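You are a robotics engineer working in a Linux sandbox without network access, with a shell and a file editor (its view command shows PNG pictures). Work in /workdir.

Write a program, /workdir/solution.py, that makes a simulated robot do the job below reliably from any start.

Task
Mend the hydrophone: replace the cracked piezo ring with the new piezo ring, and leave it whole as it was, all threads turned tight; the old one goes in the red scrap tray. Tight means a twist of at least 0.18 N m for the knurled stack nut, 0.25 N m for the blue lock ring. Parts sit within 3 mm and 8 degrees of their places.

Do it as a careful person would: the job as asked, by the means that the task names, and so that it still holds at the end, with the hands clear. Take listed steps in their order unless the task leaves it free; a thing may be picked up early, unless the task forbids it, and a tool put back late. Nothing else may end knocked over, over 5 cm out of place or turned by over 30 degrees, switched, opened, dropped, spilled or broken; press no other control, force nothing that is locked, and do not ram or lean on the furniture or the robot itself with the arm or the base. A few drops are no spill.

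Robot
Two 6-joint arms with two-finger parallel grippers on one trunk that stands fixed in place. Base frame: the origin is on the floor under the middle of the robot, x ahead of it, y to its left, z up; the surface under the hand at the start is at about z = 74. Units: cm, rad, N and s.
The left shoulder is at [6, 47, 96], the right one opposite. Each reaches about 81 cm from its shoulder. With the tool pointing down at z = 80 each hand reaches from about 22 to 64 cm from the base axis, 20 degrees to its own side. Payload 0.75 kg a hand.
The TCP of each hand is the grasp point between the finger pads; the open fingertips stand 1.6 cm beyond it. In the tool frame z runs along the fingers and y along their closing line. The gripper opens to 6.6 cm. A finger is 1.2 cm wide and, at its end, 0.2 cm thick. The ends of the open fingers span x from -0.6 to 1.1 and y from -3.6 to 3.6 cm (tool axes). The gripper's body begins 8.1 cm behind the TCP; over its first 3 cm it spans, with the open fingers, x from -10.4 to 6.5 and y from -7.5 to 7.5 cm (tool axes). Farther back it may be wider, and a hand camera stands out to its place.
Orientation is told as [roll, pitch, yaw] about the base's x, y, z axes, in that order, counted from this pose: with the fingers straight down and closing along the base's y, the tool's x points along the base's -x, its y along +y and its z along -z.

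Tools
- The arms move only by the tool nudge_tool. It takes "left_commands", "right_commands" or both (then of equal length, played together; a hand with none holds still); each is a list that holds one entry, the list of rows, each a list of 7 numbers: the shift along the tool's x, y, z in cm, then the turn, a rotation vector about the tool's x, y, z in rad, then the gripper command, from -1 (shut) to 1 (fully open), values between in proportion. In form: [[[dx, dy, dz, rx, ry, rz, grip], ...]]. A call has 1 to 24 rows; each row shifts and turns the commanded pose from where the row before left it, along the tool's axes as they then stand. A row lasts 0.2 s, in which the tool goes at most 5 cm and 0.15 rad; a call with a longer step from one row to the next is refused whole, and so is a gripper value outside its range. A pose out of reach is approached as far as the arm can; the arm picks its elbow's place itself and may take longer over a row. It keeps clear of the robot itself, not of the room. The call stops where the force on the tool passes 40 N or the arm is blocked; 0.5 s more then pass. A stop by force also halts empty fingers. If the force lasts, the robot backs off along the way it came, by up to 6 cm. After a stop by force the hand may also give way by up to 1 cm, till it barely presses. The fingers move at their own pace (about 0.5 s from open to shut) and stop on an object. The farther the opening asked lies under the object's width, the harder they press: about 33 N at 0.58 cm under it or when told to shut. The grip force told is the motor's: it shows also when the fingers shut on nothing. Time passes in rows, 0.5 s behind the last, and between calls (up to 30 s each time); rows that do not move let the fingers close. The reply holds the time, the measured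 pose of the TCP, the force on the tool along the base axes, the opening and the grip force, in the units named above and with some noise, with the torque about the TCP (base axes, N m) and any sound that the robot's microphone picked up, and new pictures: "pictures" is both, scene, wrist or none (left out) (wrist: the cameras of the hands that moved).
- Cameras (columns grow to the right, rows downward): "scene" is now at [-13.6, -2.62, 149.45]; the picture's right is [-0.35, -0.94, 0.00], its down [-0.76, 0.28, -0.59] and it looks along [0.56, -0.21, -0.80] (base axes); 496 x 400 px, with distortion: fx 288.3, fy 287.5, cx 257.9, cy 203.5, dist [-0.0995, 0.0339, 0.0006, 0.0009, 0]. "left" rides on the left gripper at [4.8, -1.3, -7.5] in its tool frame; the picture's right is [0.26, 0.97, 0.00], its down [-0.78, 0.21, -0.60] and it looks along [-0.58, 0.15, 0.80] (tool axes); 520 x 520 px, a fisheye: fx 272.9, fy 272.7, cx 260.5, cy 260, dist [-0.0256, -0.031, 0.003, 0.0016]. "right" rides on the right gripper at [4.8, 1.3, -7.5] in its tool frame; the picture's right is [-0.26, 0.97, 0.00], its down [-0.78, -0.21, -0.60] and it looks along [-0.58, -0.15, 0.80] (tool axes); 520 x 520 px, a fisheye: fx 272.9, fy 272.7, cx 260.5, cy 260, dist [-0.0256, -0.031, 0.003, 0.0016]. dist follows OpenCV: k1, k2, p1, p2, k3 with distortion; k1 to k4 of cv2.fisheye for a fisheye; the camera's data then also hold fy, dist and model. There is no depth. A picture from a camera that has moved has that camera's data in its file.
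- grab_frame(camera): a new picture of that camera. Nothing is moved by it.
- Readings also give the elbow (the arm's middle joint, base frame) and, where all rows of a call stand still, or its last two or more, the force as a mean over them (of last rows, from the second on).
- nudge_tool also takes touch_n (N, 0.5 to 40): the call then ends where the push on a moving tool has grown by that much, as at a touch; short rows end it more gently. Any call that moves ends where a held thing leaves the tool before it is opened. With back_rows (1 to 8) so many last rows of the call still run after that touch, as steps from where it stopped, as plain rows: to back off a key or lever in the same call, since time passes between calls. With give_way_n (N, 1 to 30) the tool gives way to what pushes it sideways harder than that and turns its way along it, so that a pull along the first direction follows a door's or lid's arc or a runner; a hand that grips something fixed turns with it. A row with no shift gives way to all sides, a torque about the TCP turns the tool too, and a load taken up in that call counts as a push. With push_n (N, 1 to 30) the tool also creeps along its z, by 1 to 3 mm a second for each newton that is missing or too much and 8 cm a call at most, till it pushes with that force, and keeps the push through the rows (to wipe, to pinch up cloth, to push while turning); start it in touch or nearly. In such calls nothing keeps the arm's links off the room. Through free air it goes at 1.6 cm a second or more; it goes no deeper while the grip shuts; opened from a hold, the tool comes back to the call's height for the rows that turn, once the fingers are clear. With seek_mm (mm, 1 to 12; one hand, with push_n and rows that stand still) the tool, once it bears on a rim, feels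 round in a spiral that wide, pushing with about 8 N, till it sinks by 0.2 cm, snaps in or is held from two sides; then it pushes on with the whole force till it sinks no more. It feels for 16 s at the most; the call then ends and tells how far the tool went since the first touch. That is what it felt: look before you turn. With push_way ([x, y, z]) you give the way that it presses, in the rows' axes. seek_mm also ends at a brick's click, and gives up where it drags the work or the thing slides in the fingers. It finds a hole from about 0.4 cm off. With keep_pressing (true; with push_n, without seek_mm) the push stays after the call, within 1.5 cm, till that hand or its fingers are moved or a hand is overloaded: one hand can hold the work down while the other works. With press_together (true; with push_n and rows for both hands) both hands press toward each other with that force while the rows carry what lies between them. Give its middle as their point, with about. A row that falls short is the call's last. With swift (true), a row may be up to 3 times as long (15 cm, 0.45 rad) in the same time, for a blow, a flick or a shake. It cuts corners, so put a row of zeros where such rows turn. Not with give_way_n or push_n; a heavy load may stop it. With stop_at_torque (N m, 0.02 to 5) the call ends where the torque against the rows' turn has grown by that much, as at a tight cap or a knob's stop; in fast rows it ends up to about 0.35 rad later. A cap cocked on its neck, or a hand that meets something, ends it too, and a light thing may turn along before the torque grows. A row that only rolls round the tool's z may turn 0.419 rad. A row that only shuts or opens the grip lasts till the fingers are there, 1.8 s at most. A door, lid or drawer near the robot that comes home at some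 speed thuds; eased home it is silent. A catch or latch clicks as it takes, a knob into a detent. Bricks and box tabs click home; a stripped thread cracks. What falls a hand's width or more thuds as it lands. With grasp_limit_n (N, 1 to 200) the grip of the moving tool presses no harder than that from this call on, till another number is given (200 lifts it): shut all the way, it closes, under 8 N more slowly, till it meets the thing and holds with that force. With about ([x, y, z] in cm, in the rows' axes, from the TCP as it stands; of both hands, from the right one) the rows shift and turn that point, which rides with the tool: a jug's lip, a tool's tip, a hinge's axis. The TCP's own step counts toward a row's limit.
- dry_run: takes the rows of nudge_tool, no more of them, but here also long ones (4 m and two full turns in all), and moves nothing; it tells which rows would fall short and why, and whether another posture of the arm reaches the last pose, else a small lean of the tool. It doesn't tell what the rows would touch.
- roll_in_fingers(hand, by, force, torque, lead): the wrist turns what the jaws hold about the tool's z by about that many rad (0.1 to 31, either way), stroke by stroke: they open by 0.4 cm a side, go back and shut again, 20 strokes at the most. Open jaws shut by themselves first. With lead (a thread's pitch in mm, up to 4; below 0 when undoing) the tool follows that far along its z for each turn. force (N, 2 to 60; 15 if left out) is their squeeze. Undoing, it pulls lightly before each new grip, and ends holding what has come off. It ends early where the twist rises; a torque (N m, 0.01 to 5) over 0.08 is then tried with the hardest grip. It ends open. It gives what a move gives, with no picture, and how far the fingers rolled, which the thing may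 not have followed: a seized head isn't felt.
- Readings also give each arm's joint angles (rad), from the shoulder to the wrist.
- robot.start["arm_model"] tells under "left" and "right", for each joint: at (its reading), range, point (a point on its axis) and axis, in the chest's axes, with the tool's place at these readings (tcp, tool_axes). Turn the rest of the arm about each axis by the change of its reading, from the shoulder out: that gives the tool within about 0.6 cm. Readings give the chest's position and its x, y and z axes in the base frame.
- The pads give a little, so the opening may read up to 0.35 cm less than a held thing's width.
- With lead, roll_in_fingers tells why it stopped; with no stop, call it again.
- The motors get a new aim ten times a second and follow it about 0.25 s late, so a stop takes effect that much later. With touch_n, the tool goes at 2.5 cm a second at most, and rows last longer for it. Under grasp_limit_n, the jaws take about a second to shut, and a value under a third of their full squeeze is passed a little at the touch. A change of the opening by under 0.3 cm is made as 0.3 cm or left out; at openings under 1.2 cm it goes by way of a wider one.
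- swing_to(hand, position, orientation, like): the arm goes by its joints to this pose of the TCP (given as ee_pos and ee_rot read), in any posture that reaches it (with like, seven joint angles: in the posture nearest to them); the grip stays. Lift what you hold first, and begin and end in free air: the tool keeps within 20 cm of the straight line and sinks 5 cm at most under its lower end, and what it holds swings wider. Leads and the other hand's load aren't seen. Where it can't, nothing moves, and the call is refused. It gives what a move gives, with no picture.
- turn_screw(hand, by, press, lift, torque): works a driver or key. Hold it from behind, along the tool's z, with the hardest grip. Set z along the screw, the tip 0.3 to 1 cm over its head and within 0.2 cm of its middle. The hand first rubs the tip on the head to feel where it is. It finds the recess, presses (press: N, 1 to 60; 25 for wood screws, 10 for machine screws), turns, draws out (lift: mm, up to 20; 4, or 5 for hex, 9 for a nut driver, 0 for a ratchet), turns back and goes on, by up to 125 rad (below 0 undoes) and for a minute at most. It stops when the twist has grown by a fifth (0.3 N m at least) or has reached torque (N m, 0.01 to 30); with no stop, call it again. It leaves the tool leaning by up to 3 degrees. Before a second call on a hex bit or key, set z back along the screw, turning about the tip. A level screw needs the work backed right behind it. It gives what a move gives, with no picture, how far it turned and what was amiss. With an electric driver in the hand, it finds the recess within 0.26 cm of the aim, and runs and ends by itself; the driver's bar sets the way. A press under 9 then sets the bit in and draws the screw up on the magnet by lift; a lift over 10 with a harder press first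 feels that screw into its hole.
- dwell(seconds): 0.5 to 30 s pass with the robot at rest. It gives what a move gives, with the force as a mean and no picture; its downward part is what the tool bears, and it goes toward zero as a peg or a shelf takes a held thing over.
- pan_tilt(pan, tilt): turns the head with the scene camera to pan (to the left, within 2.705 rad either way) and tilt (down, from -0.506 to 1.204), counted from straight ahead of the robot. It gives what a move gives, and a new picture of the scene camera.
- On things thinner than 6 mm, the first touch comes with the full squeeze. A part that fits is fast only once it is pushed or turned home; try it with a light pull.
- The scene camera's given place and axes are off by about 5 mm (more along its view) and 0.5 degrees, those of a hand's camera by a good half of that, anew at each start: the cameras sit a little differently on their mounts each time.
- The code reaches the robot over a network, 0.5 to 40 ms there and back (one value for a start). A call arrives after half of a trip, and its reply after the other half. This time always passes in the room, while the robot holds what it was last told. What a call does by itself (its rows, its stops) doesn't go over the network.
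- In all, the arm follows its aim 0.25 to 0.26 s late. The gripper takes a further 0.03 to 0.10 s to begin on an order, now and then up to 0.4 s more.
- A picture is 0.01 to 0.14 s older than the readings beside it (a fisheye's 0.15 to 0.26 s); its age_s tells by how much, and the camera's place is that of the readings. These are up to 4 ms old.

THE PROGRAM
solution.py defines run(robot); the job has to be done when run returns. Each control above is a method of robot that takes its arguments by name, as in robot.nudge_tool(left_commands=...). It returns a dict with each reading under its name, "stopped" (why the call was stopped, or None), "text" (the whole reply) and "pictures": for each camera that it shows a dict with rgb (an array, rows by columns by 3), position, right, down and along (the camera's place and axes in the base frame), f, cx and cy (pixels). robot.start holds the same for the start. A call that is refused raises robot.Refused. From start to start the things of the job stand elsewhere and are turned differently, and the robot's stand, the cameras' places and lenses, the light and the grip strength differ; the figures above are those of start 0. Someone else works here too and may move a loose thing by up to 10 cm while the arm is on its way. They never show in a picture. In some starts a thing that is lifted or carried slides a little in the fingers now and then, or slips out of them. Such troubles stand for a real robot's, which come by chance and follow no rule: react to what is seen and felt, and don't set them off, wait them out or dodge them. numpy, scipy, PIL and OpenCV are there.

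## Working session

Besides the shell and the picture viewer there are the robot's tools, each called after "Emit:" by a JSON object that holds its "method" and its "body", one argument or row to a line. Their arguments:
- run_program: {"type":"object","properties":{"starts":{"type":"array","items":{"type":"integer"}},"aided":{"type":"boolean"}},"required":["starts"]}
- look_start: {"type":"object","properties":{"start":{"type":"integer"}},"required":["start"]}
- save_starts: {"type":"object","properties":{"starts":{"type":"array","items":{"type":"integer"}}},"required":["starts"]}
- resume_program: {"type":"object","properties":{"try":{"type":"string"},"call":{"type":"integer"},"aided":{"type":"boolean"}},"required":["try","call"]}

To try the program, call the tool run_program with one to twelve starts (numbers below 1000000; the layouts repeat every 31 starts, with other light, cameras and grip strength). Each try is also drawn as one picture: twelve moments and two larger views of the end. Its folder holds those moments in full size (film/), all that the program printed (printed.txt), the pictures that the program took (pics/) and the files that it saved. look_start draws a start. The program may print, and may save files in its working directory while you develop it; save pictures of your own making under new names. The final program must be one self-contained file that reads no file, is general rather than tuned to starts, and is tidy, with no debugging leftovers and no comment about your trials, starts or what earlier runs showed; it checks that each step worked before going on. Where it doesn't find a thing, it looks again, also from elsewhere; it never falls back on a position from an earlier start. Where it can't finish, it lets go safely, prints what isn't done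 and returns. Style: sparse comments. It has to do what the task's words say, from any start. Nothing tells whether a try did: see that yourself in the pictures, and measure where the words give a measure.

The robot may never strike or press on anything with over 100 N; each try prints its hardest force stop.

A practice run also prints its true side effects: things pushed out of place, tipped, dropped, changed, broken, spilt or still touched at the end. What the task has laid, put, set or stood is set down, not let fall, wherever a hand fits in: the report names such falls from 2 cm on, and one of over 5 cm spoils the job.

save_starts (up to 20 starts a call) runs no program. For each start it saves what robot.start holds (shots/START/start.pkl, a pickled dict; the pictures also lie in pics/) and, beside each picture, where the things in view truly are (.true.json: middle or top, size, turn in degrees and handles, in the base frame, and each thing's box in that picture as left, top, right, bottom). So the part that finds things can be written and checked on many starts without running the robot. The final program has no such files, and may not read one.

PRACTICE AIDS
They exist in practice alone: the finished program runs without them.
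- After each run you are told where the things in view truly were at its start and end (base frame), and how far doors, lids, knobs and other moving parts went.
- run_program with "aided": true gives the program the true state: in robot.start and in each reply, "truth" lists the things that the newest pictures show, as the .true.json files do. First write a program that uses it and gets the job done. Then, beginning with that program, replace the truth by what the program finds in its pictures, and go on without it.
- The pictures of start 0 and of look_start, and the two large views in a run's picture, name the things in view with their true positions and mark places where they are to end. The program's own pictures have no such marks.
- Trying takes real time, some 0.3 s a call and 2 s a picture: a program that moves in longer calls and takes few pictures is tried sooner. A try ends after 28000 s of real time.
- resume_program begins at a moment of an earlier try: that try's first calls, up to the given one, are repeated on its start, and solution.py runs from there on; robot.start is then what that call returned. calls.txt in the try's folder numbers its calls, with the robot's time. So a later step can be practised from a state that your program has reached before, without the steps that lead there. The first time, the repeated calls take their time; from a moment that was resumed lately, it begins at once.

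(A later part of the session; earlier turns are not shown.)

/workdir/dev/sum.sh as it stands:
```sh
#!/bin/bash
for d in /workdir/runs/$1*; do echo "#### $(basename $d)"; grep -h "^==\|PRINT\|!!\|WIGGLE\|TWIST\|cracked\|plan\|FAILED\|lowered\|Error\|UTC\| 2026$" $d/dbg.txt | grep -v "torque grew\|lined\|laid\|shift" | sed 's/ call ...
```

Emit:
{"method": "run_program", "body": {
  "starts": [35,36,37,38,39,43,46,47,49,50],
  "aided": true
}}

```text
start 35: the program ran to its end; ended at 1098 s after 600 calls; force stops 0; side effects: none; picture: runs/042_start35/film.png
truly, at the start (base frame, cm): hydrophone body middle [37.8, 8.5, 79.5], turned -102.0 degrees; piezo ring middle [50.9, 2.1, 74.7], turned -35.0 degrees; yellow guard cage middle [37.1, 8.7, 82.7], turned -102.0 degrees; black hydrophone cap middle [37.1, 8.7, 82.3], turned -102.0 degrees; blue lock ring middle [37.1, 8.7, 78.9], turned -102.0 degrees; red scrap tray top [42.4, -5.7, 74.4], turned -95.0 degrees; red jack plug middle [36.8, 26.9, 74.7], turned 177.0 degrees; blue jack plug middle [40.5, 26.9, 74.7], turned 177.0 degrees; yellow jack plug middle [33.1, 26.9, 74.7], turned 177.0 degrees; green jack plug middle [44.2, 26.9, 74.7], turned 177.0 degrees; white jack plug middle [29.4, 26.9, 74.7], turned 177.0 degrees; red scrap tray middle [42.4, -5.7, 75.2], turned -95.0 degrees; hydrophone leaflet middle [70.7, 2.3, 87.3], turned -99.0 degrees
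truly, at the end (base frame, cm): hydrophone body middle [37.7, 8.5, 79.5], turned -98.0 degrees; yellow guard cage middle [36.9, 8.6, 82.7], turned -56.0 degrees; black hydrophone cap middle [36.9, 8.6, 82.3], turned -71.0 degrees; blue lock ring middle [36.9, 8.6, 78.9], turned 46.0 degrees; cracked piezo ring middle [42.0, -5.9, 75.1], turned -55.0 degrees; red scrap tray top [42.4, -5.7, 74.4], turned -95.0 degrees; microphone foot middle [31.1, -42.9, 76.4], turned -80.0 degrees; microphone foot middle [38.1, -42.9, 76.4], turned -105.0 degrees; pink piezo washer middle [31.1, -51.1, 74.4], turned -90.0 degrees; microphone foot middle [45.1, -42.9, 76.4], turned -65.0 degrees; pink piezo washer middle [38.1, -51.1, 74.4], turned -90.0 degrees; white jack plug middle [29.4, 26.9, 74.7], turned 177.0 degrees; yellow jack plug middle [33.1, 26.9, 74.7], turned 177.0 degrees; red jack plug middle [36.8, 26.9, 74.7], turned 177.0 degrees; blue jack plug middle [40.5, 26.9, 74.7], turned 177.0 degrees; pink piezo washer middle [45.1, -51.1, 74.4], turned -90.0 degrees
Trying again: the right hand lost its load at [32.9 -1.6 81.2].
Trying again: the right hand lost its load at [32.9 -1.8 84.8].

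start 36: the program ran to its end; ended at 1604 s after 793 calls; force stops 0; side effects: none; picture: runs/042_start36/film.png
truly, at the start (base frame, cm): hydrophone body middle [45.3, -1.6, 79.5], turned -32.0 degrees; piezo ring middle [45.9, 21.1, 74.7], turned -37.0 degrees; yellow guard cage middle [44.9, -2.3, 82.7], turned -32.0 degrees; black hydrophone cap middle [44.9, -2.3, 82.3], turned -32.0 degrees; blue lock ring middle [44.9, -2.3, 78.9], turned -32.0 degrees; red scrap tray top [52.4, 9.2, 74.4], turned 6.0 degrees; microphone foot middle [36.1, -37.8, 76.4], turned -80.0 degrees; microphone foot middle [43.1, -37.8, 76.4], turned -105.0 degrees; microphone foot middle [50.1, -37.8, 76.4], turned -65.0 degrees; white jack plug middle [34.4, 31.9, 74.7], turned 177.0 degrees; yellow jack plug middle [38.1, 31.9, 74.7], turned 177.0 degrees; red jack plug middle [41.8, 31.9, 74.7], turned 177.0 degrees; red scrap tray middle [52.4, 9.2, 75.2], turned 6.0 degrees; blue jack plug middle [45.5, 31.9, 74.7], turned 177.0 degrees; pink piezo washer middle [36.1, -46.0, 74.4], turned -90.0 degrees; green jack plug middle [49.2, 31.9, 74.7], turned 177.0 degrees
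truly, at the end (base frame, cm): hydrophone body middle [45.0, -1.5, 79.5], turned -27.0 degrees; yellow guard cage middle [44.7, -2.2, 82.7], turned 5.0 degrees; black hydrophone cap middle [44.7, -2.2, 82.3], turned 8.0 degrees; blue lock ring middle [44.7, -2.2, 78.9], turned 92.0 degrees; cracked piezo ring middle [52.2, 8.9, 75.1], turned -146.0 degrees; red scrap tray top [52.4, 9.2, 74.4], turned 6.0 degrees; microphone foot middle [36.1, -37.8, 76.4], turned -80.0 degrees; pink piezo washer middle [36.1, -46.0, 74.4], turned -90.0 degrees; white jack plug middle [34.4, 31.9, 74.7], turned 177.0 degrees; microphone foot middle [43.1, -37.8, 76.4], turned -105.0 degrees; yellow jack plug middle [38.1, 31.9, 74.7], turned 177.0 degrees; pink piezo washer middle [43.1, -46.0, 74.4], turned -90.0 degrees; red jack plug middle [41.8, 31.9, 74.7], turned 177.0 degrees; black weight middle [36.1, -54.2, 74.5], turned -90.0 degrees; blue jack plug middle [45.5, 31.9, 74.7], turned 177.0 degrees; brass weight middle [43.1, -54.2, 74.5], turned -90.0 degrees

start 37: the program ran to its end; ended at 1446 s after 760 calls; force stops 0; side effects: none; picture: runs/042_start37/film.png
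truly, at the start (base frame, cm): hydrophone body middle [37.1, 17.1, 79.5], turned -28.0 degrees; piezo ring middle [54.7, -1.6, 74.7], turned 124.0 degrees; yellow guard cage middle [36.7, 16.4, 82.7], turned -28.0 degrees; black hydrophone cap middle [36.7, 16.4, 82.3], turned -28.0 degrees; blue lock ring middle [36.7, 16.4, 78.9], turned -28.0 degrees; red scrap tray top [50.6, 12.3, 74.4], turned 179.0 degrees; red scrap tray middle [50.6, 12.3, 75.2], turned 179.0 degrees; blue jack plug middle [40.5, 31.9, 74.7], turned 177.0 degrees; red jack plug middle [36.8, 31.9, 74.7], turned 177.0 degrees; green jack plug middle [44.2, 31.9, 74.7], turned 177.0 degrees; yellow jack plug middle [33.1, 31.9, 74.7], turned 177.0 degrees; white jack plug middle [29.4, 31.9, 74.7], turned 177.0 degrees; microphone foot middle [38.1, -37.9, 76.4], turned -105.0 degrees; microphone foot middle [31.1, -37.9, 76.4], turned -80.0 degrees; microphone foot middle [45.1, -37.9, 76.4], turned -65.0 degrees
truly, at the end (base frame, cm): hydrophone body middle [36.1, 16.8, 79.5], turned -26.0 degrees; yellow guard cage middle [35.8, 16.0, 82.7], turned 36.0 degrees; black hydrophone cap middle [35.8, 16.1, 82.3], turned -66.0 degrees; blue lock ring middle [35.8, 16.1, 78.9], turned 137.0 degrees; cracked piezo ring middle [50.8, 12.5, 75.1], turned -45.0 degrees; red scrap tray top [50.6, 12.3, 74.4], turned 179.0 degrees; microphone foot middle [31.1, -37.9, 76.4], turned -80.0 degrees; microphone foot middle [38.1, -37.9, 76.4], turned -105.0 degrees; pink piezo washer middle [31.1, -46.1, 74.4], turned -90.0 degrees; pink piezo washer middle [38.1, -46.1, 74.4], turned -90.0 degrees; white jack plug middle [29.4, 31.9, 74.7], turned 177.0 degrees; yellow jack plug middle [33.1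, 31.9, 74.7], turned 177.0 degrees; red jack plug middle [36.8, 31.9, 74.7], turned 177.0 degrees; microphone foot middle [45.1, -37.9, 76.4], turned -65.0 degrees; black weight middle [31.1, -54.3, 74.5], turned -90.0 degrees; blue jack plug middle [40.5, 31.9, 74.7], turned 177.0 degrees
Trying again: the yellow cage could not be gripped to turn it.
Trying again: the fingers do not come to rest at the lower piezo ring.
Trying again: the fingers do not come to rest at the lower piezo ring.
Trying again: the left arm got no further than [49.2  9.4 93.3].

start 38: the program ran to its end; ended at 792 s after 404 calls; force stops 0; side effects: none; picture: runs/042_start38/film.png
truly, at the start (base frame, cm): hydrophone body middle [38.5, 9.8, 79.5], turned -128.0 degrees; piezo ring middle [49.1, 7.4, 74.7], turned 36.0 degrees; yellow guard cage middle [37.9, 10.2, 82.7], turned -128.0 degrees; black hydrophone cap middle [37.9, 10.2, 82.3], turned -128.0 degrees; blue lock ring middle [37.9, 10.2, 78.9], turned -128.0 degrees; red scrap tray top [53.6, -8.2, 74.4], turned 178.0 degrees; red scrap tray middle [53.6, -8.2, 75.2], turned 178.0 degrees; blue jack plug middle [45.5, 21.9, 74.7], turned 177.0 degrees; red jack plug middle [41.8, 21.9, 74.7], turned 177.0 degrees; green jack plug middle [49.2, 21.9, 74.7], turned 177.0 degrees; yellow jack plug middle [38.1, 21.9, 74.7], turned 177.0 degrees; white jack plug middle [34.4, 21.9, 74.7], turned 177.0 degrees; patch chart middle [81.5, 45.5, 87.3], turned -90.0 degrees
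truly, at the end (base frame, cm): hydrophone body middle [36.6, -4.4, 79.5], turned -8.0 degrees; piezo ring middle [38.1, -30.7, 74.7], turned -30.0 degrees; brass electrode middle [36.5, -5.1, 81.3], turned -9.0 degrees; piezo ring middle [40.0, -28.4, 74.7], turned 56.0 degrees; green insulator middle [35.8, -22.8, 74.5], turned 123.0 degrees; yellow guard cage middle [43.2, -12.1, 77.9], turned -85.0 degrees; knurled stack nut middle [47.8, -30.4, 74.4], turned -152.0 degrees; black hydrophone cap middle [47.1, -21.5, 77.5], turned -130.0 degrees; blue lock ring middle [43.2, -12.1, 74.7], turned 23.0 degrees; cracked piezo ring middle [36.5, -5.1, 80.2], turned -9.0 degrees; red scrap tray top [53.6, -8.2, 74.4], turned 178.0 degrees; red scrap tray middle [53.6, -8.2, 75.2], turned 178.0 degrees; microphone foot middle [43.1, -47.9, 76.4], turned -105.0 degrees; microphone foot middle [36.1, -47.9, 76.4], turned -80.0 degrees; microphone foot middle [50.1, -47.9, 76.4], turned -65.0 degrees; white jack plug middle [34.4, 21.9, 74.7], turned 177.0 degrees
^^^^^
  File "solution.py", line 546, in send
    raise Dropped(f'the {self.side} hand lost its load at {np.round(self.p, 1)}')
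<run_path>.Dropped: the right hand lost its load at [ 40.9 -23.4  88.9]

start 39: the program ran to its end; ended at 1059 s after 578 calls; force stops 0; side effects: none; picture: runs/042_start39/film.png
truly, at the start (base frame, cm): hydrophone body middle [49.8, -16.2, 79.5], turned -156.0 degrees; piezo ring middle [50.3, 0.0, 74.7], turned -105.0 degrees; yellow guard cage middle [49.5, -15.5, 82.7], turned -156.0 degrees; black hydrophone cap middle [49.5, -15.5, 82.3], turned -156.0 degrees; blue lock ring middle [49.5, -15.5, 78.9], turned -156.0 degrees; red scrap tray top [39.3, 7.4, 74.4], turned -57.0 degrees; red scrap tray middle [39.3, 7.4, 75.2], turned -57.0 degrees; red jack plug middle [36.8, 21.9, 74.7], turned 177.0 degrees; yellow jack plug middle [33.1, 21.9, 74.7], turned 177.0 degrees; blue jack plug middle [40.5, 21.9, 74.7], turned 177.0 degrees; white jack plug middle [29.4, 21.9, 74.7], turned 177.0 degrees; green jack plug middle [44.2, 21.9, 74.7], turned 177.0 degrees; microphone foot middle [38.1, -47.9, 76.4], turned -105.0 degrees; microphone foot middle [45.1, -47.9, 76.4], turned -65.0 degrees; microphone foot middle [31.1, -47.9, 76.4], turned -80.0 degrees; pink piezo washer middle [38.1, -56.1, 74.4], turned -90.0 degrees
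truly, at the end (base frame, cm): hydrophone body middle [48.9, -15.1, 79.5], turned -158.0 degrees; yellow guard cage middle [48.6, -14.4, 82.7], turned -132.0 degrees; black hydrophone cap middle [48.7, -14.4, 82.3], turned -119.0 degrees; blue lock ring middle [48.7, -14.4, 78.9], turned -33.0 degrees; cracked piezo ring middle [39.0, 6.9, 75.1], turned -8.0 degrees; red scrap tray top [39.3, 7.4, 74.4], turned -57.0 degrees; microphone foot middle [31.1, -47.9, 76.4], turned -80.0 degrees; microphone foot middle [38.1, -47.9, 76.4], turned -105.0 degrees; microphone foot middle [45.1, -47.9, 76.4], turned -65.0 degrees; white jack plug middle [29.4, 21.9, 74.7], turned 177.0 degrees; pink piezo washer middle [31.1, -56.1, 74.4], turned -90.0 degrees; yellow jack plug middle [33.1, 21.9, 74.7], turned 177.0 degrees; red jack plug middle [36.8, 21.9, 74.7], turned 177.0 degrees; pink piezo washer middle [38.1, -56.1, 74.4], turned -90.0 degrees; blue jack plug middle [40.5, 21.9, 74.7], turned 177.0 degrees; green jack plug middle [44.2, 21.9, 74.7], turned 177.0 degrees

start 43: the program ran to its end; ended at 974 s after 521 calls; force stops 0; side effects: none; picture: runs/042_start43/film.png
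truly, at the start (base frame, cm): hydrophone body middle [38.0, -7.8, 79.5], turned -67.0 degrees; piezo ring middle [60.7, -6.3, 74.7], turned 60.0 degrees; yellow guard cage middle [37.3, -8.1, 82.7], turned -67.0 degrees; black hydrophone cap middle [37.3, -8.1, 82.3], turned -67.0 degrees; blue lock ring middle [37.3, -8.1, 78.9], turned -67.0 degrees; red scrap tray top [50.3, -0.6, 74.4], turned 96.0 degrees; red scrap tray middle [50.3, -0.6, 75.2], turned 96.0 degrees; red jack plug middle [36.8, 21.9, 74.7], turned 177.0 degrees; yellow jack plug middle [33.1, 21.9, 74.7], turned 177.0 degrees; blue jack plug middle [40.5, 21.9, 74.7], turned 177.0 degrees; white jack plug middle [29.4, 21.9, 74.7], turned 177.0 degrees; green jack plug middle [44.2, 21.9, 74.7], turned 177.0 degrees; microphone foot middle [38.1, -47.9, 76.4], turned -105.0 degrees; microphone foot middle [45.1, -47.9, 76.4], turned -65.0 degrees; microphone foot middle [31.1, -47.9, 76.4], turned -80.0 degrees; pink piezo washer middle [38.1, -56.1, 74.4], turned -90.0 degrees
truly, at the end (base frame, cm): hydrophone body middle [38.3, -8.5, 79.5], turned -66.0 degrees; yellow guard cage middle [37.6, -8.9, 82.7], turned -41.0 degrees; black hydrophone cap middle [37.6, -8.8, 82.3], turned -40.0 degrees; blue lock ring middle [37.6, -8.8, 78.9], turned 62.0 degrees; cracked piezo ring middle [50.6, 0.5, 75.1], turned -61.0 degrees; red scrap tray top [50.4, -0.5, 74.4], turned 96.0 degrees; microphone foot middle [31.1, -47.9, 76.4], turned -80.0 degrees; microphone foot middle [38.1, -47.9, 76.4], turned -105.0 degrees; microphone foot middle [45.1, -47.9, 76.4], turned -65.0 degrees; pink piezo washer middle [31.1, -56.1, 74.4], turned -90.0 degrees; white jack plug middle [29.4, 21.9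, 74.7], turned 177.0 degrees; yellow jack plug middle [33.1, 21.9, 74.7], turned 177.0 degrees; red jack plug middle [36.8, 21.9, 74.7], turned 177.0 degrees; pink piezo washer middle [38.1, -56.1, 74.4], turned -90.0 degrees; blue jack plug middle [40.5, 21.9, 74.7], turned 177.0 degrees; green jack plug middle [44.2, 21.9, 74.7], turned 177.0 degrees

start 46: the program ran to its end; ended at 932 s after 507 calls; force stops 0; side effects: none; picture: runs/042_start46/film.png
truly, at the start (base frame, cm): hydrophone body middle [42.7, 10.9, 79.5], turned -132.0 degrees; piezo ring middle [39.9, 28.9, 74.7], turned -76.0 degrees; yellow guard cage middle [42.1, 11.4, 82.7], turned -132.0 degrees; black hydrophone cap middle [42.1, 11.4, 82.3], turned -132.0 degrees; blue lock ring middle [42.1, 11.4, 78.9], turned -132.0 degrees; red scrap tray top [56.9, 11.3, 74.4], turned -5.0 degrees; red jack plug middle [36.8, 36.9, 74.7], turned 177.0 degrees; blue jack plug middle [40.5, 36.9, 74.7], turned 177.0 degrees; yellow jack plug middle [33.1, 36.9, 74.7], turned 177.0 degrees; green jack plug middle [44.2, 36.9, 74.7], turned 177.0 degrees; white jack plug middle [29.4, 36.9, 74.7], turned 177.0 degrees; red scrap tray middle [56.9, 11.3, 75.2], turned -5.0 degrees; microphone foot middle [38.1, -32.8, 76.4], turned -105.0 degrees; microphone foot middle [31.1, -32.8, 76.4], turned -80.0 degrees; microphone foot middle [45.1, -32.8, 76.4], turned -65.0 degrees; pink piezo washer middle [38.1, -41.0, 74.4], turned -90.0 degrees
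truly, at the end (base frame, cm): hydrophone body middle [42.5, 11.5, 79.5], turned -133.0 degrees; yellow guard cage middle [41.9, 12.0, 82.7], turned -158.0 degrees; black hydrophone cap middle [41.9, 12.0, 82.3], turned -158.0 degrees; blue lock ring middle [41.9, 12.0, 78.9], turned -64.0 degrees; cracked piezo ring middle [57.3, 11.0, 75.1], turned -114.0 degrees; red scrap tray top [56.9, 11.3, 74.4], turned -5.0 degrees; pink piezo washer middle [31.1, -41.0, 74.4], turned -90.0 degrees; microphone foot middle [31.1, -32.8, 76.4], turned -80.0 degrees; white jack plug middle [29.4, 36.9, 74.7], turned 177.0 degrees; yellow jack plug middle [33.1, 36.9, 74.7], turned 177.0 degrees; pink piezo washer middle [38.1, -41.0, 74.4], turned -90.0 degrees; microphone foot middle [38.1, -32.8, 76.4], turned -105.0 degrees; red jack plug middle [36.8, 36.9, 74.7], turned 177.0 degrees; black weight middle [31.1, -49.2, 74.5], turned -90.0 degrees; blue jack plug middle [40.5, 36.9, 74.7], turned 177.0 degrees; brass weight middle [38.1, -49.2, 74.5], turned -90.0 degrees
Trying again: the left hand lost its load at [30.2 21.1 87.3].

start 47: the program ran to its end; ended at 1087 s after 584 calls; force stops 0; side effects: none; picture: runs/042_start47/film.png
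truly, at the start (base frame, cm): hydrophone body middle [52.3, -9.5, 79.5], turned -127.0 degrees; piezo ring middle [38.9, 10.3, 74.7], turned 31.0 degrees; yellow guard cage middle [51.7, -9.1, 82.7], turned -127.0 degrees; black hydrophone cap middle [51.7, -9.1, 82.3], turned -127.0 degrees; blue lock ring middle [51.7, -9.1, 78.9], turned -127.0 degrees; red scrap tray top [58.0, 19.6, 74.4], turned -115.0 degrees; white jack plug middle [34.4, 31.9, 74.7], turned 177.0 degrees; yellow jack plug middle [38.1, 31.9, 74.7], turned 177.0 degrees; red jack plug middle [41.8, 31.9, 74.7], turned 177.0 degrees; microphone foot middle [36.1, -37.8, 76.4], turned -80.0 degrees; blue jack plug middle [45.5, 31.9, 74.7], turned 177.0 degrees; red scrap tray middle [58.0, 19.6, 75.2], turned -115.0 degrees; microphone foot middle [43.1, -37.8, 76.4], turned -105.0 degrees; green jack plug middle [49.2, 31.9, 74.7], turned 177.0 degrees; microphone foot middle [50.1, -37.8, 76.4], turned -65.0 degrees; pink piezo washer middle [36.1, -46.0, 74.4], turned -90.0 degrees
truly, at the end (base frame, cm): hydrophone body middle [52.0, -8.6, 79.5], turned -125.0 degrees; yellow guard cage middle [51.4, -8.1, 82.7], turned -99.0 degrees; black hydrophone cap middle [51.4, -8.2, 82.3], turned -106.0 degrees; blue lock ring middle [51.4, -8.2, 78.9], turned -22.0 degrees; cracked piezo ring middle [58.2, 19.4, 75.1], turned 53.0 degrees; red scrap tray top [58.0, 19.6, 74.4], turned -115.0 degrees; microphone foot middle [36.1, -37.8, 76.4], turned -80.0 degrees; pink piezo washer middle [36.1, -46.0, 74.4], turned -90.0 degrees; white jack plug middle [34.4, 31.9, 74.7], turned 177.0 degrees; yellow jack plug middle [38.1, 31.9, 74.7], turned 177.0 degrees; microphone foot middle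 [43.1, -37.8, 76.4], turned -105.0 degrees; pink piezo washer middle [43.1, -46.0, 74.4], turned -90.0 degrees; black weight middle [36.1, -54.2, 74.5], turned -90.0 degrees; red jack plug middle [41.8, 31.9, 74.7], turned 177.0 degrees; blue jack plug middle [45.5, 31.9, 74.7], turned 177.0 degrees; brass weight middle [43.1, -54.2, 74.5], turned -90.0 degrees

start 49: the program ran to its end; ended at 1009 s after 541 calls; force stops 0; side effects: none; picture: runs/042_start49/film.png
truly, at the start (base frame, cm): hydrophone body middle [49.7, -14.5, 79.5], turned -134.0 degrees; piezo ring middle [48.3, -3.0, 74.7], turned 77.0 degrees; yellow guard cage middle [49.2, -14.0, 82.7], turned -134.0 degrees; black hydrophone cap middle [49.2, -14.0, 82.3], turned -134.0 degrees; blue lock ring middle [49.2, -14.0, 78.9], turned -134.0 degrees; red scrap tray top [57.7, 1.0, 74.4], turned -172.0 degrees; white jack plug middle [34.4, 16.9, 74.7], turned 177.0 degrees; yellow jack plug middle [38.1, 16.9, 74.7], turned 177.0 degrees; red jack plug middle [41.8, 16.9, 74.7], turned 177.0 degrees; blue jack plug middle [45.5, 16.9, 74.7], turned 177.0 degrees; green jack plug middle [49.2, 16.9, 74.7], turned 177.0 degrees; red scrap tray middle [57.7, 1.0, 75.2], turned -172.0 degrees
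truly, at the end (base frame, cm): hydrophone body middle [48.6, -13.7, 79.5], turned -144.0 degrees; yellow guard cage middle [48.2, -13.1, 82.7], turned -115.0 degrees; black hydrophone cap middle [48.2, -13.1, 82.3], turned -117.0 degrees; blue lock ring middle [48.2, -13.1, 78.9], turned -18.0 degrees; cracked piezo ring middle [57.9, 1.3, 75.1], turned 20.0 degrees; red scrap tray top [57.6, 0.9, 74.4], turned -172.0 degrees; microphone foot middle [36.1, -52.8, 76.4], turned -80.0 degrees; microphone foot middle [43.1, -52.8, 76.4], turned -105.0 degrees; white jack plug middle [34.4, 16.9, 74.7], turned 177.0 degrees; pink piezo washer middle [36.1, -61.0, 74.4], turned -90.0 degrees; yellow jack plug middle [38.1, 16.9, 74.7], turned 177.0 degrees; microphone foot middle [50.1, -52.8, 76.4], turned -65.0 degrees; red jack plug middle [41.8, 16.9, 74.7], turned 177.0 degrees; pink piezo washer middle [43.1, -61.0, 74.4], turned -90.0 degrees; blue jack plug middle [45.5, 16.9, 74.7], turned 177.0 degrees; green jack plug middle [49.2, 16.9, 74.7], turned 177.0 degrees

start 50: the program ran to its end; ended at 1110 s after 591 calls; force stops 0; side effects: none; picture: runs/042_start50/film.png
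truly, at the start (base frame, cm): hydrophone body middle [53.3, -13.9, 79.5], turned -129.0 degrees; piezo ring middle [45.1, -14.3, 74.7], turned -9.0 degrees; yellow guard cage middle [52.7, -13.4, 82.7], turned -129.0 degrees; black hydrophone cap middle [52.7, -13.4, 82.3], turned -129.0 degrees; blue lock ring middle [52.7, -13.4, 78.9], turned -129.0 degrees; red scrap tray top [55.6, 3.9, 74.4], turned -77.0 degrees; microphone foot middle [45.1, -52.9, 76.4], turned -65.0 degrees; microphone foot middle [38.1, -52.9, 76.4], turned -105.0 degrees; white jack plug middle [29.4, 16.9, 74.7], turned 177.0 degrees; microphone foot middle [31.1, -52.9, 76.4], turned -80.0 degrees; yellow jack plug middle [33.1, 16.9, 74.7], turned 177.0 degrees; red jack plug middle [36.8, 16.9, 74.7], turned 177.0 degrees; blue jack plug middle [40.5, 16.9, 74.7], turned 177.0 degrees; hydrophone leaflet middle [75.4, -21.6, 87.3], turned -93.0 degrees; pink piezo washer middle [45.1, -61.1, 74.4], turned -90.0 degrees; green jack plug middle [44.2, 16.9, 74.7], turned 177.0 degrees
truly, at the end (base frame, cm): hydrophone body middle [52.3, -12.8, 79.5], turned -129.0 degrees; yellow guard cage middle [51.7, -12.3, 82.7], turned -100.0 degrees; black hydrophone cap middle [51.7, -12.3, 82.3], turned -107.0 degrees; blue lock ring middle [51.7, -12.3, 78.9], turned 0.0 degrees; cracked piezo ring middle [56.0, 3.8, 75.1], turned 175.0 degrees; red scrap tray top [55.6, 4.0, 74.4], turned -77.0 degrees; microphone foot middle [31.1, -52.9, 76.4], turned -80.0 degrees; microphone foot middle [38.1, -52.9, 76.4], turned -105.0 degrees; microphone foot middle [45.1, -52.9, 76.4], turned -65.0 degrees; pink piezo washer middle [31.1, -61.1, 74.4], turned -90.0 degrees; pink piezo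 washer middle [38.1, -61.1, 74.4], turned -90.0 degrees; white jack plug middle [29.4, 16.9, 74.7], turned 177.0 degrees; yellow jack plug middle [33.1, 16.9, 74.7], turned 177.0 degrees; red jack plug middle [36.8, 16.9, 74.7], turned 177.0 degrees; blue jack plug middle [40.5, 16.9, 74.7], turned 177.0 degrees; pink piezo washer middle [45.1, -61.1, 74.4], turned -90.0 degrees
Trying again: the right hand lost its load at [ 40.7 -36.6  89.2].
Trying again: the left hand lost its load at [28.5 -0.1 86.4].
```

```bash
cd /workdir; dev/sum.sh 042 200 | head -150
```

```text
#### 042_start35
Mon Dec 28 09:27:31 2026
   plan right [33. -2. 74.] -97 2.0 via [33.35  3.36 74.  ] spots [ 31.   -12.25] [ 31.   -19.75] [ 32.25 -26.  ] [ 37.25 -19.75] [ 42.25 -17.25] [ 38.5 -26. ] [ 43.5 -23.5] [ 48.5  -17.25]
== setup done #111 t=199 real 326 [33.5, -0.7, 79.5] y-8 t0
== off6 done #148 t=286 real 643 [33.6, -0.6, 79.5] y-7 t0
   !! #154 None pop
== off5 done #162 t=308 real 701 [33.4, -0.8, 79.5] y-8 t0
PRINT no rim test the right hand cannot reach [ 30.9 -19.5  89. ]
== off5x done #171 t=321 real 719 [33.4, -0.8, 79.5] y-8 t0
   cracked lower piezo ring cracked [33.3, -1.6, 80.2] y-5 t0
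== name done #184 t=344 real 760 [33.4, -0.8, 79.5] y-5 t0
== off4 done #231 t=443 real 1140 [33.3, -0.9, 79.5] y-5 t0
== off3 done #246 t=465 real 1205 [33.4, -0.9, 79.5] y-5 t0
== off2 done #260 t=486 real 1262 [33.4, -0.9, 79.5] y-5 t0
== off1 done #275 t=510 real 1311 [33.4, -0.9, 79.5] y-5 t0
   !! #281 stopped in row 5 (right hand): the held thing left the tool None
PRINT Trying again: the right hand lost its load at [32.9 -1.6 81.2].
PRINT on_top lower piezo ring True
   !! #297 stopped in row 5 (right hand): the held thing left the tool None
PRINT Trying again: the right hand lost its load at [32.9 -1.8 84.8].
PRINT on_top lower piezo ring True
== off0 done #322 t=580 real 1429 [33.4, -0.9, 79.5] y-5 t0
   lowered new piezo ring to 0.25
== on0 done #343 t=613 real 1489 [33.4, -0.9, 79.5] y-5 t0
   lowered brass electrode to -0.03
== on1 done #362 t=644 real 1561 [33.4, -0.9, 79.5] y-5 t0
   lowered upper piezo ring to -0.03
== on2 done #377 t=670 real 1625 [33.3, -0.9, 79.5] y-5 t0
   lowered green insulator to 0.23
== on3 done #392 t=696 real 1706 [33.3, -0.9, 79.5] y-5 t0
     WIGGLE #404 off [-0.18 -0.04 -0.15] F [5.6, 7.4, 1.1] nut [33.3, -1.6, 85.1] y116 t0  y-5 t0
   TWIST stack nut True u -0.08 idle 0.06
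== on4 done #437 t=818 real 2115 [33.3, -0.8, 79.5] y-7 t0
   lowered black cap to 0.13
   !! #451 None snap
== on5 done #462 t=863 real 2246 [33.4, -0.9, 79.5] y-5 t0
   lowered yellow cage to 0.01
   TWIST yellow cage True u 0.01 idle 0.11
== on6 done #547 t=1009 real 2917 [33.1, -1.0, 79.5] y-8 t0
== unhold done #552 t=1020 real 2943 [33.1, -1.0, 79.5] y-8 t0
== scrap done #570 t=1049 real 2993 [33.1, -1.0, 79.5] y-8 t0
== back done #594 t=1091 real 3087 [37.7, 8.5, 79.5] y-98 t0
== home done #600 t=1098 real 3096 [37.7, 8.5, 79.5] y-98 t0
Mon Dec 28 10:19:07 2026
#### 042_start36
Mon Dec 28 09:27:30 2026
   plan right [40. -5. 74.] -93 2.0 via [42.49 -3.55 74.  ] spots [ 48.5  -12.25] [ 48.5  -22.25] [ 43.5 -26. ] [ 41.   -17.25] [ 38.5 -23.5] [ 36.   -14.75] [ 33.5  -19.75] [ 33.5 -26. ]
== setup done #106 t=187 real 304 [40.3, -4.9, 79.5] y-5 t0
== off6 done #143 t=272 real 600 [40.3, -5.3, 79.5] y-5 t0
   !! #150 None pop
== off5 done #158 t=294 real 652 [40.3, -5.4, 79.5] y-5 t0
   cracked lower piezo ring cracked [40.2, -6.1, 80.2] y-5 t0
== name done #163 t=300 real 670 [40.3, -5.4, 79.5] y-5 t0
== off4 done #201 t=387 real 998 [40.3, -5.4, 79.5] y-5 t0
PRINT RIM stack nut [ 43.65 -25.83  74.  ]
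PRINT seek stack nut [ 43.46 -25.47  75.19] [1.   0.01 0.  ] 0.72 [([43.9, -25.7, 75.2], 90, 91.0)]
PRINT tipping ('right', array([ 36., -16.,  74.]), array([ 0.26,  0.  , -0.97]), array([-0.06,  0.57, -0.82]))
PRINT seek stack nut [ 36.29 -16.12  74.  ] [0. 0. 1.] 0.74 [([36.3, -16.4, 74.4], 0, 44.0)]
PRINT REGAINED [ 36.29 -16.12  74.  ] [([36.3, -16.4, 74.4], 0, 44.0)]
== off4x done #251 t=527 real 1214 [40.3, -5.4, 79.5] y-5 t0
== off3 done #275 t=568 real 1312 [40.1, -5.6, 79.5] y-3 t0
PRINT RIM green insulator [ 43.18 -17.23  74.  ]
PRINT seek green insulator [ 42.8  -17.01  75.28] [0.99 0.16 0.  ] 0.8 [([43.2, -17.1, 75.3], 90, 99.0)]
PRINT tipping ('right', array([ 42., -19.,  74.]), array([ 0.26,  0.04, -0.97]), array([ 0.56, -0.12, -0.82]))
PRINT seek green insulator [ 42.42 -18.6   74.  ] [0. 0. 1.] 0.84 [([42.4, -18.8, 74.5], 0, -68.0)]
PRINT REGAINED [ 42.42 -18.6   74.  ] [([42.4, -18.8, 74.5], 0, -68.0)]
== off3x done #315 t=657 real 1439 [40.1, -5.6, 79.5] y-3 t0
== off2 done #337 t=696 real 1511 [40.1, -5.6, 79.5] y-2 t0
PRINT RIM upper piezo ring [ 40.77 -25.22  74.  ]
PRINT seek upper piezo ring [ 40.15 -25.39  75.36] [1.   0.05 0.  ] 0.68 [([40.8, -25.5, 75.3], 90, 93.0), ([36.1, -46.0, 74.4], 0, -90.0)]
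PRINT tipping ('right', array([39.,  5., 74.]), array([-0.26, -0.01, -0.97]), array([ 0.57,  0.08, -0.82]))
PRINT seek upper piezo ring [39.26  4.76 74.  ] [0. 0. 1.] 0.8 [([39.0, 4.6, 74.7], 180, 97.0), ([36.1, -46.0, 74.4], 0, -90.0)]
PRINT REGAINED [39.26  4.76 74.  ] [([39.0, 4.6, 74.7], 180, 97.0), ([36.1, -46.0, 74.4], 0, -90.0)]
== off2x done #384 t=821 real 1694 [40.1, -5.6, 79.5] y-2 t0
== off1 done #407 t=862 real 1764 [40.1, -5.6, 79.5] y-1 t0
PRINT RIM brass electrode [ 32.14 -10.53  74.  ]
   GRIP FAILED #432 r [40.02 -6.16 81.49] yaw 90 F [0.3, 0.8, 0.9] T [-0.01, 0.15, -0.01] w 0.54
PRINT on_top brass electrode False
PRINT seek brass electrode [32.24 -9.91 75.31] [ 0.52 -0.85  0.  ] 0.78 [([32.5, -10.5, 75.3], 90, 32.0)]
PRINT tipping ('right', array([ 36., -10.,  74.]), array([-0.14,  0.22, -0.97]), array([-0.11,  0.56, -0.82]))
PRINT seek brass electrode [36.25 -9.81 74.  ] [0. 0. 1.] 0.84 [([36.2, -10.1, 74.4], 0, 120.0)]
PRINT REGAINED [36.25 -9.81 74.  ] [([36.2, -10.1, 74.4], 0, 120.0)]
== off1x done #452 t=972 real 1923 [40.1, -5.5, 79.5] y-1 t0
== off0 done #474 t=1012 real 1979 [40.0, -5.6, 79.5] y0 t0
   lowered new piezo ring to 0.09
== on0 done #494 t=1042 real 2031 [40.0, -5.5, 79.5] y0 t0
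   lowered brass electrode to 0.02
== on1 done #512 t=1072 real 2089 [40.0, -5.5, 79.5] y0 t0
   lowered upper piezo ring to 0.09
== on2 done #558 t=1155 real 2246 [39.9, -5.6, 79.5] y2 t0
   lowered green insulator to 0.05
== on3 done #572 t=1178 real 2329 [39.9, -5.6, 79.5] y2 t0
     WIGGLE #583 off [-0.09 -0.11 -0.09] F [4.7, 7.2, 0.5] nut [39.9, -6.4, 85.1] y-163 t0 ] y2 t0
   TWIST stack nut True u -0.07 idle 0.11
== on4 done #614 t=1299 real 2896 [40.0, -5.5, 79.5] y0 t0
   lowered black cap to 0.29
   !! #634 None snap
== on5 done #644 t=1348 real 3075 [40.0, -5.5, 79.5] y2 t0
   lowered yellow cage to 0.21
   TWIST yellow cage True u 0.00 idle 0.13
== on6 done #728 t=1493 real 3704 [40.0, -5.5, 79.5] y0 t0
== unhold done #733 t=1503 real 3728 [40.0, -5.5, 79.5] y0 t0
== scrap done #767 t=1564 real 3825 [40.0, -5.5, 79.5] y0 t0
== back done #788 t=1598 real 3904 [45.0, -1.5, 79.5] y-27 t0
== home done #793 t=1604 real 3912 [45.0, -1.5, 79.5] y-27 t0
Mon Dec 28 10:32:42 2026
#### 042_start37
Mon Dec 28 09:28:05 2026
   plan right [35. -1. 74.] -95 2.0 via [35.83  7.68 74.  ] spots [ 48.5  -12.25] [ 47.25 -19.75] [41.  -8.5] [ 41.   -19.75] [ 38.5 -13.5] [ 36.   -22.25] [ 33.5 -11. ] [ 32.25 -17.25]
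== setup done #105 t=186 real 308 [35.2, -0.6, 79.5] y-9 t0
== off6 done #147 t=278 real 616 [35.4, -0.6, 79.5] y-9 t0
   !! #153 None pop
== off5 done #161 t=300 real 673 [35.3, -0.7, 79.5] y-9 t0
PRINT RIM black cap [ 47.58 -21.58  74.  ]
PRINT seek black cap [ 51.72 -22.36  75.83] [-1.   -0.04  0.  ] 0.65 [([47.9, -22.8, 75.9], 90, 93.0)]
PRINT tipping ('right', array([ 42., -22.,  74.]), array([ 0.77,  0.03, -0.64]), array([ 0.62, -0.17, -0.77]))
PRINT seek black cap [ 42.44 -21.8   74.  ] [0. 0. 1.] 0.86 [([42.2, -22.1, 77.5], 0, -141.0)]
PRINT REGAINED [ 42.44 -21.8   74.  ] [([42.2, -22.1, 77.5], 0, -141.0)]
== off5x done #208 t=400 real 813 [35.3, -0.7, 79.5] y-9 t0
   cracked lower piezo ring cracked [35.3, -1.6, 80.2] y-9 t0
== name done #221 t=422 real 852 [35.4, -0.9, 79.5] y-9 t0
== off4 done #261 t=513 real 1189 [35.3, -0.9, 79.5] y-9 t0
== off3 done #279 t=539 real 1267 [35.3, -0.9, 79.5] y-9 t0
== off2 done #293 t=561 real 1323 [35.3, -0.9, 79.5] y-9 t0
== off1 done #311 t=587 real 1376 [35.3, -0.9, 79.5] y-9 t0
== off0 done #325 t=610 real 1418 [35.3, -0.9, 79.5] y-9 t0
   lowered new piezo ring to 0.01
== on0 done #343 t=640 real 1470 [35.3, -0.9, 79.5] y-9 t0
   lowered brass electrode to 0.02
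== on1 done #367 t=678 real 1543 [35.4, -0.9, 79.5] y-9 t0
PRINT seek upper piezo ring [ 28.96 -16.47  74.  ] [0. 0. 1.] 0.81 [([28.7, -17.0, 74.7], 0, -23.0), ([38.1, -46.1, 74.4], 0, -90.0), ([31.3, -11.4, 74.7], 0, 24.0)]
   lowered upper piezo ring to 0.10
== on2 done #429 t=864 real 1893 [35.4, -0.9, 79.5] y-9 t0
     WIGGLE #442 off [-0.1  -0.26 -0.71] F [7.0, 13.7, -1.3] insulator [35.1, -1.8, 84.7] y-9 t0  y-9 t1
   lowered green insulator to 0.04
== on3 done #446 t=897 real 1980 [35.3, -1.0, 79.5] y-9 t0
     WIGGLE #456 off [-0.04 -0.1  -0.18] F [6.0, 8.7, 2.2] nut [35.2, -1.6, 85.1] y126 t0  y-9 t0
   TWIST stack nut True u -0.03 idle 0.09
== on4 done #498 t=1024 real 2446 [35.3, -0.9, 79.5] y-11 t0
   lowered black cap to 0.24
   !! #513 None snap
== on5 done #522 t=1064 real 2575 [35.3, -0.9, 79.5] y-10 t0
   lowered yellow cage to 0.01
   GRIP FAILED #549 r [33.87  0.61 79.6 ] yaw 117 F [-4.9, 3.7, 0.1] T [0.38, 0.01, 0.11] w 2.36
PRINT Trying again: the yellow cage could not be gripped to turn it.
PRINT on_top yellow cage True
   TWIST yellow cage True u 0.02 idle 0.14
== on6 done #637 t=1257 real 3314 [34.9, -1.3, 79.5] y-9 t0
== unhold done #642 t=1267 real 3329 [34.9, -1.3, 79.5] y-9 t0
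PRINT Trying again: the fingers do not come to rest at the lower piezo ring.
```

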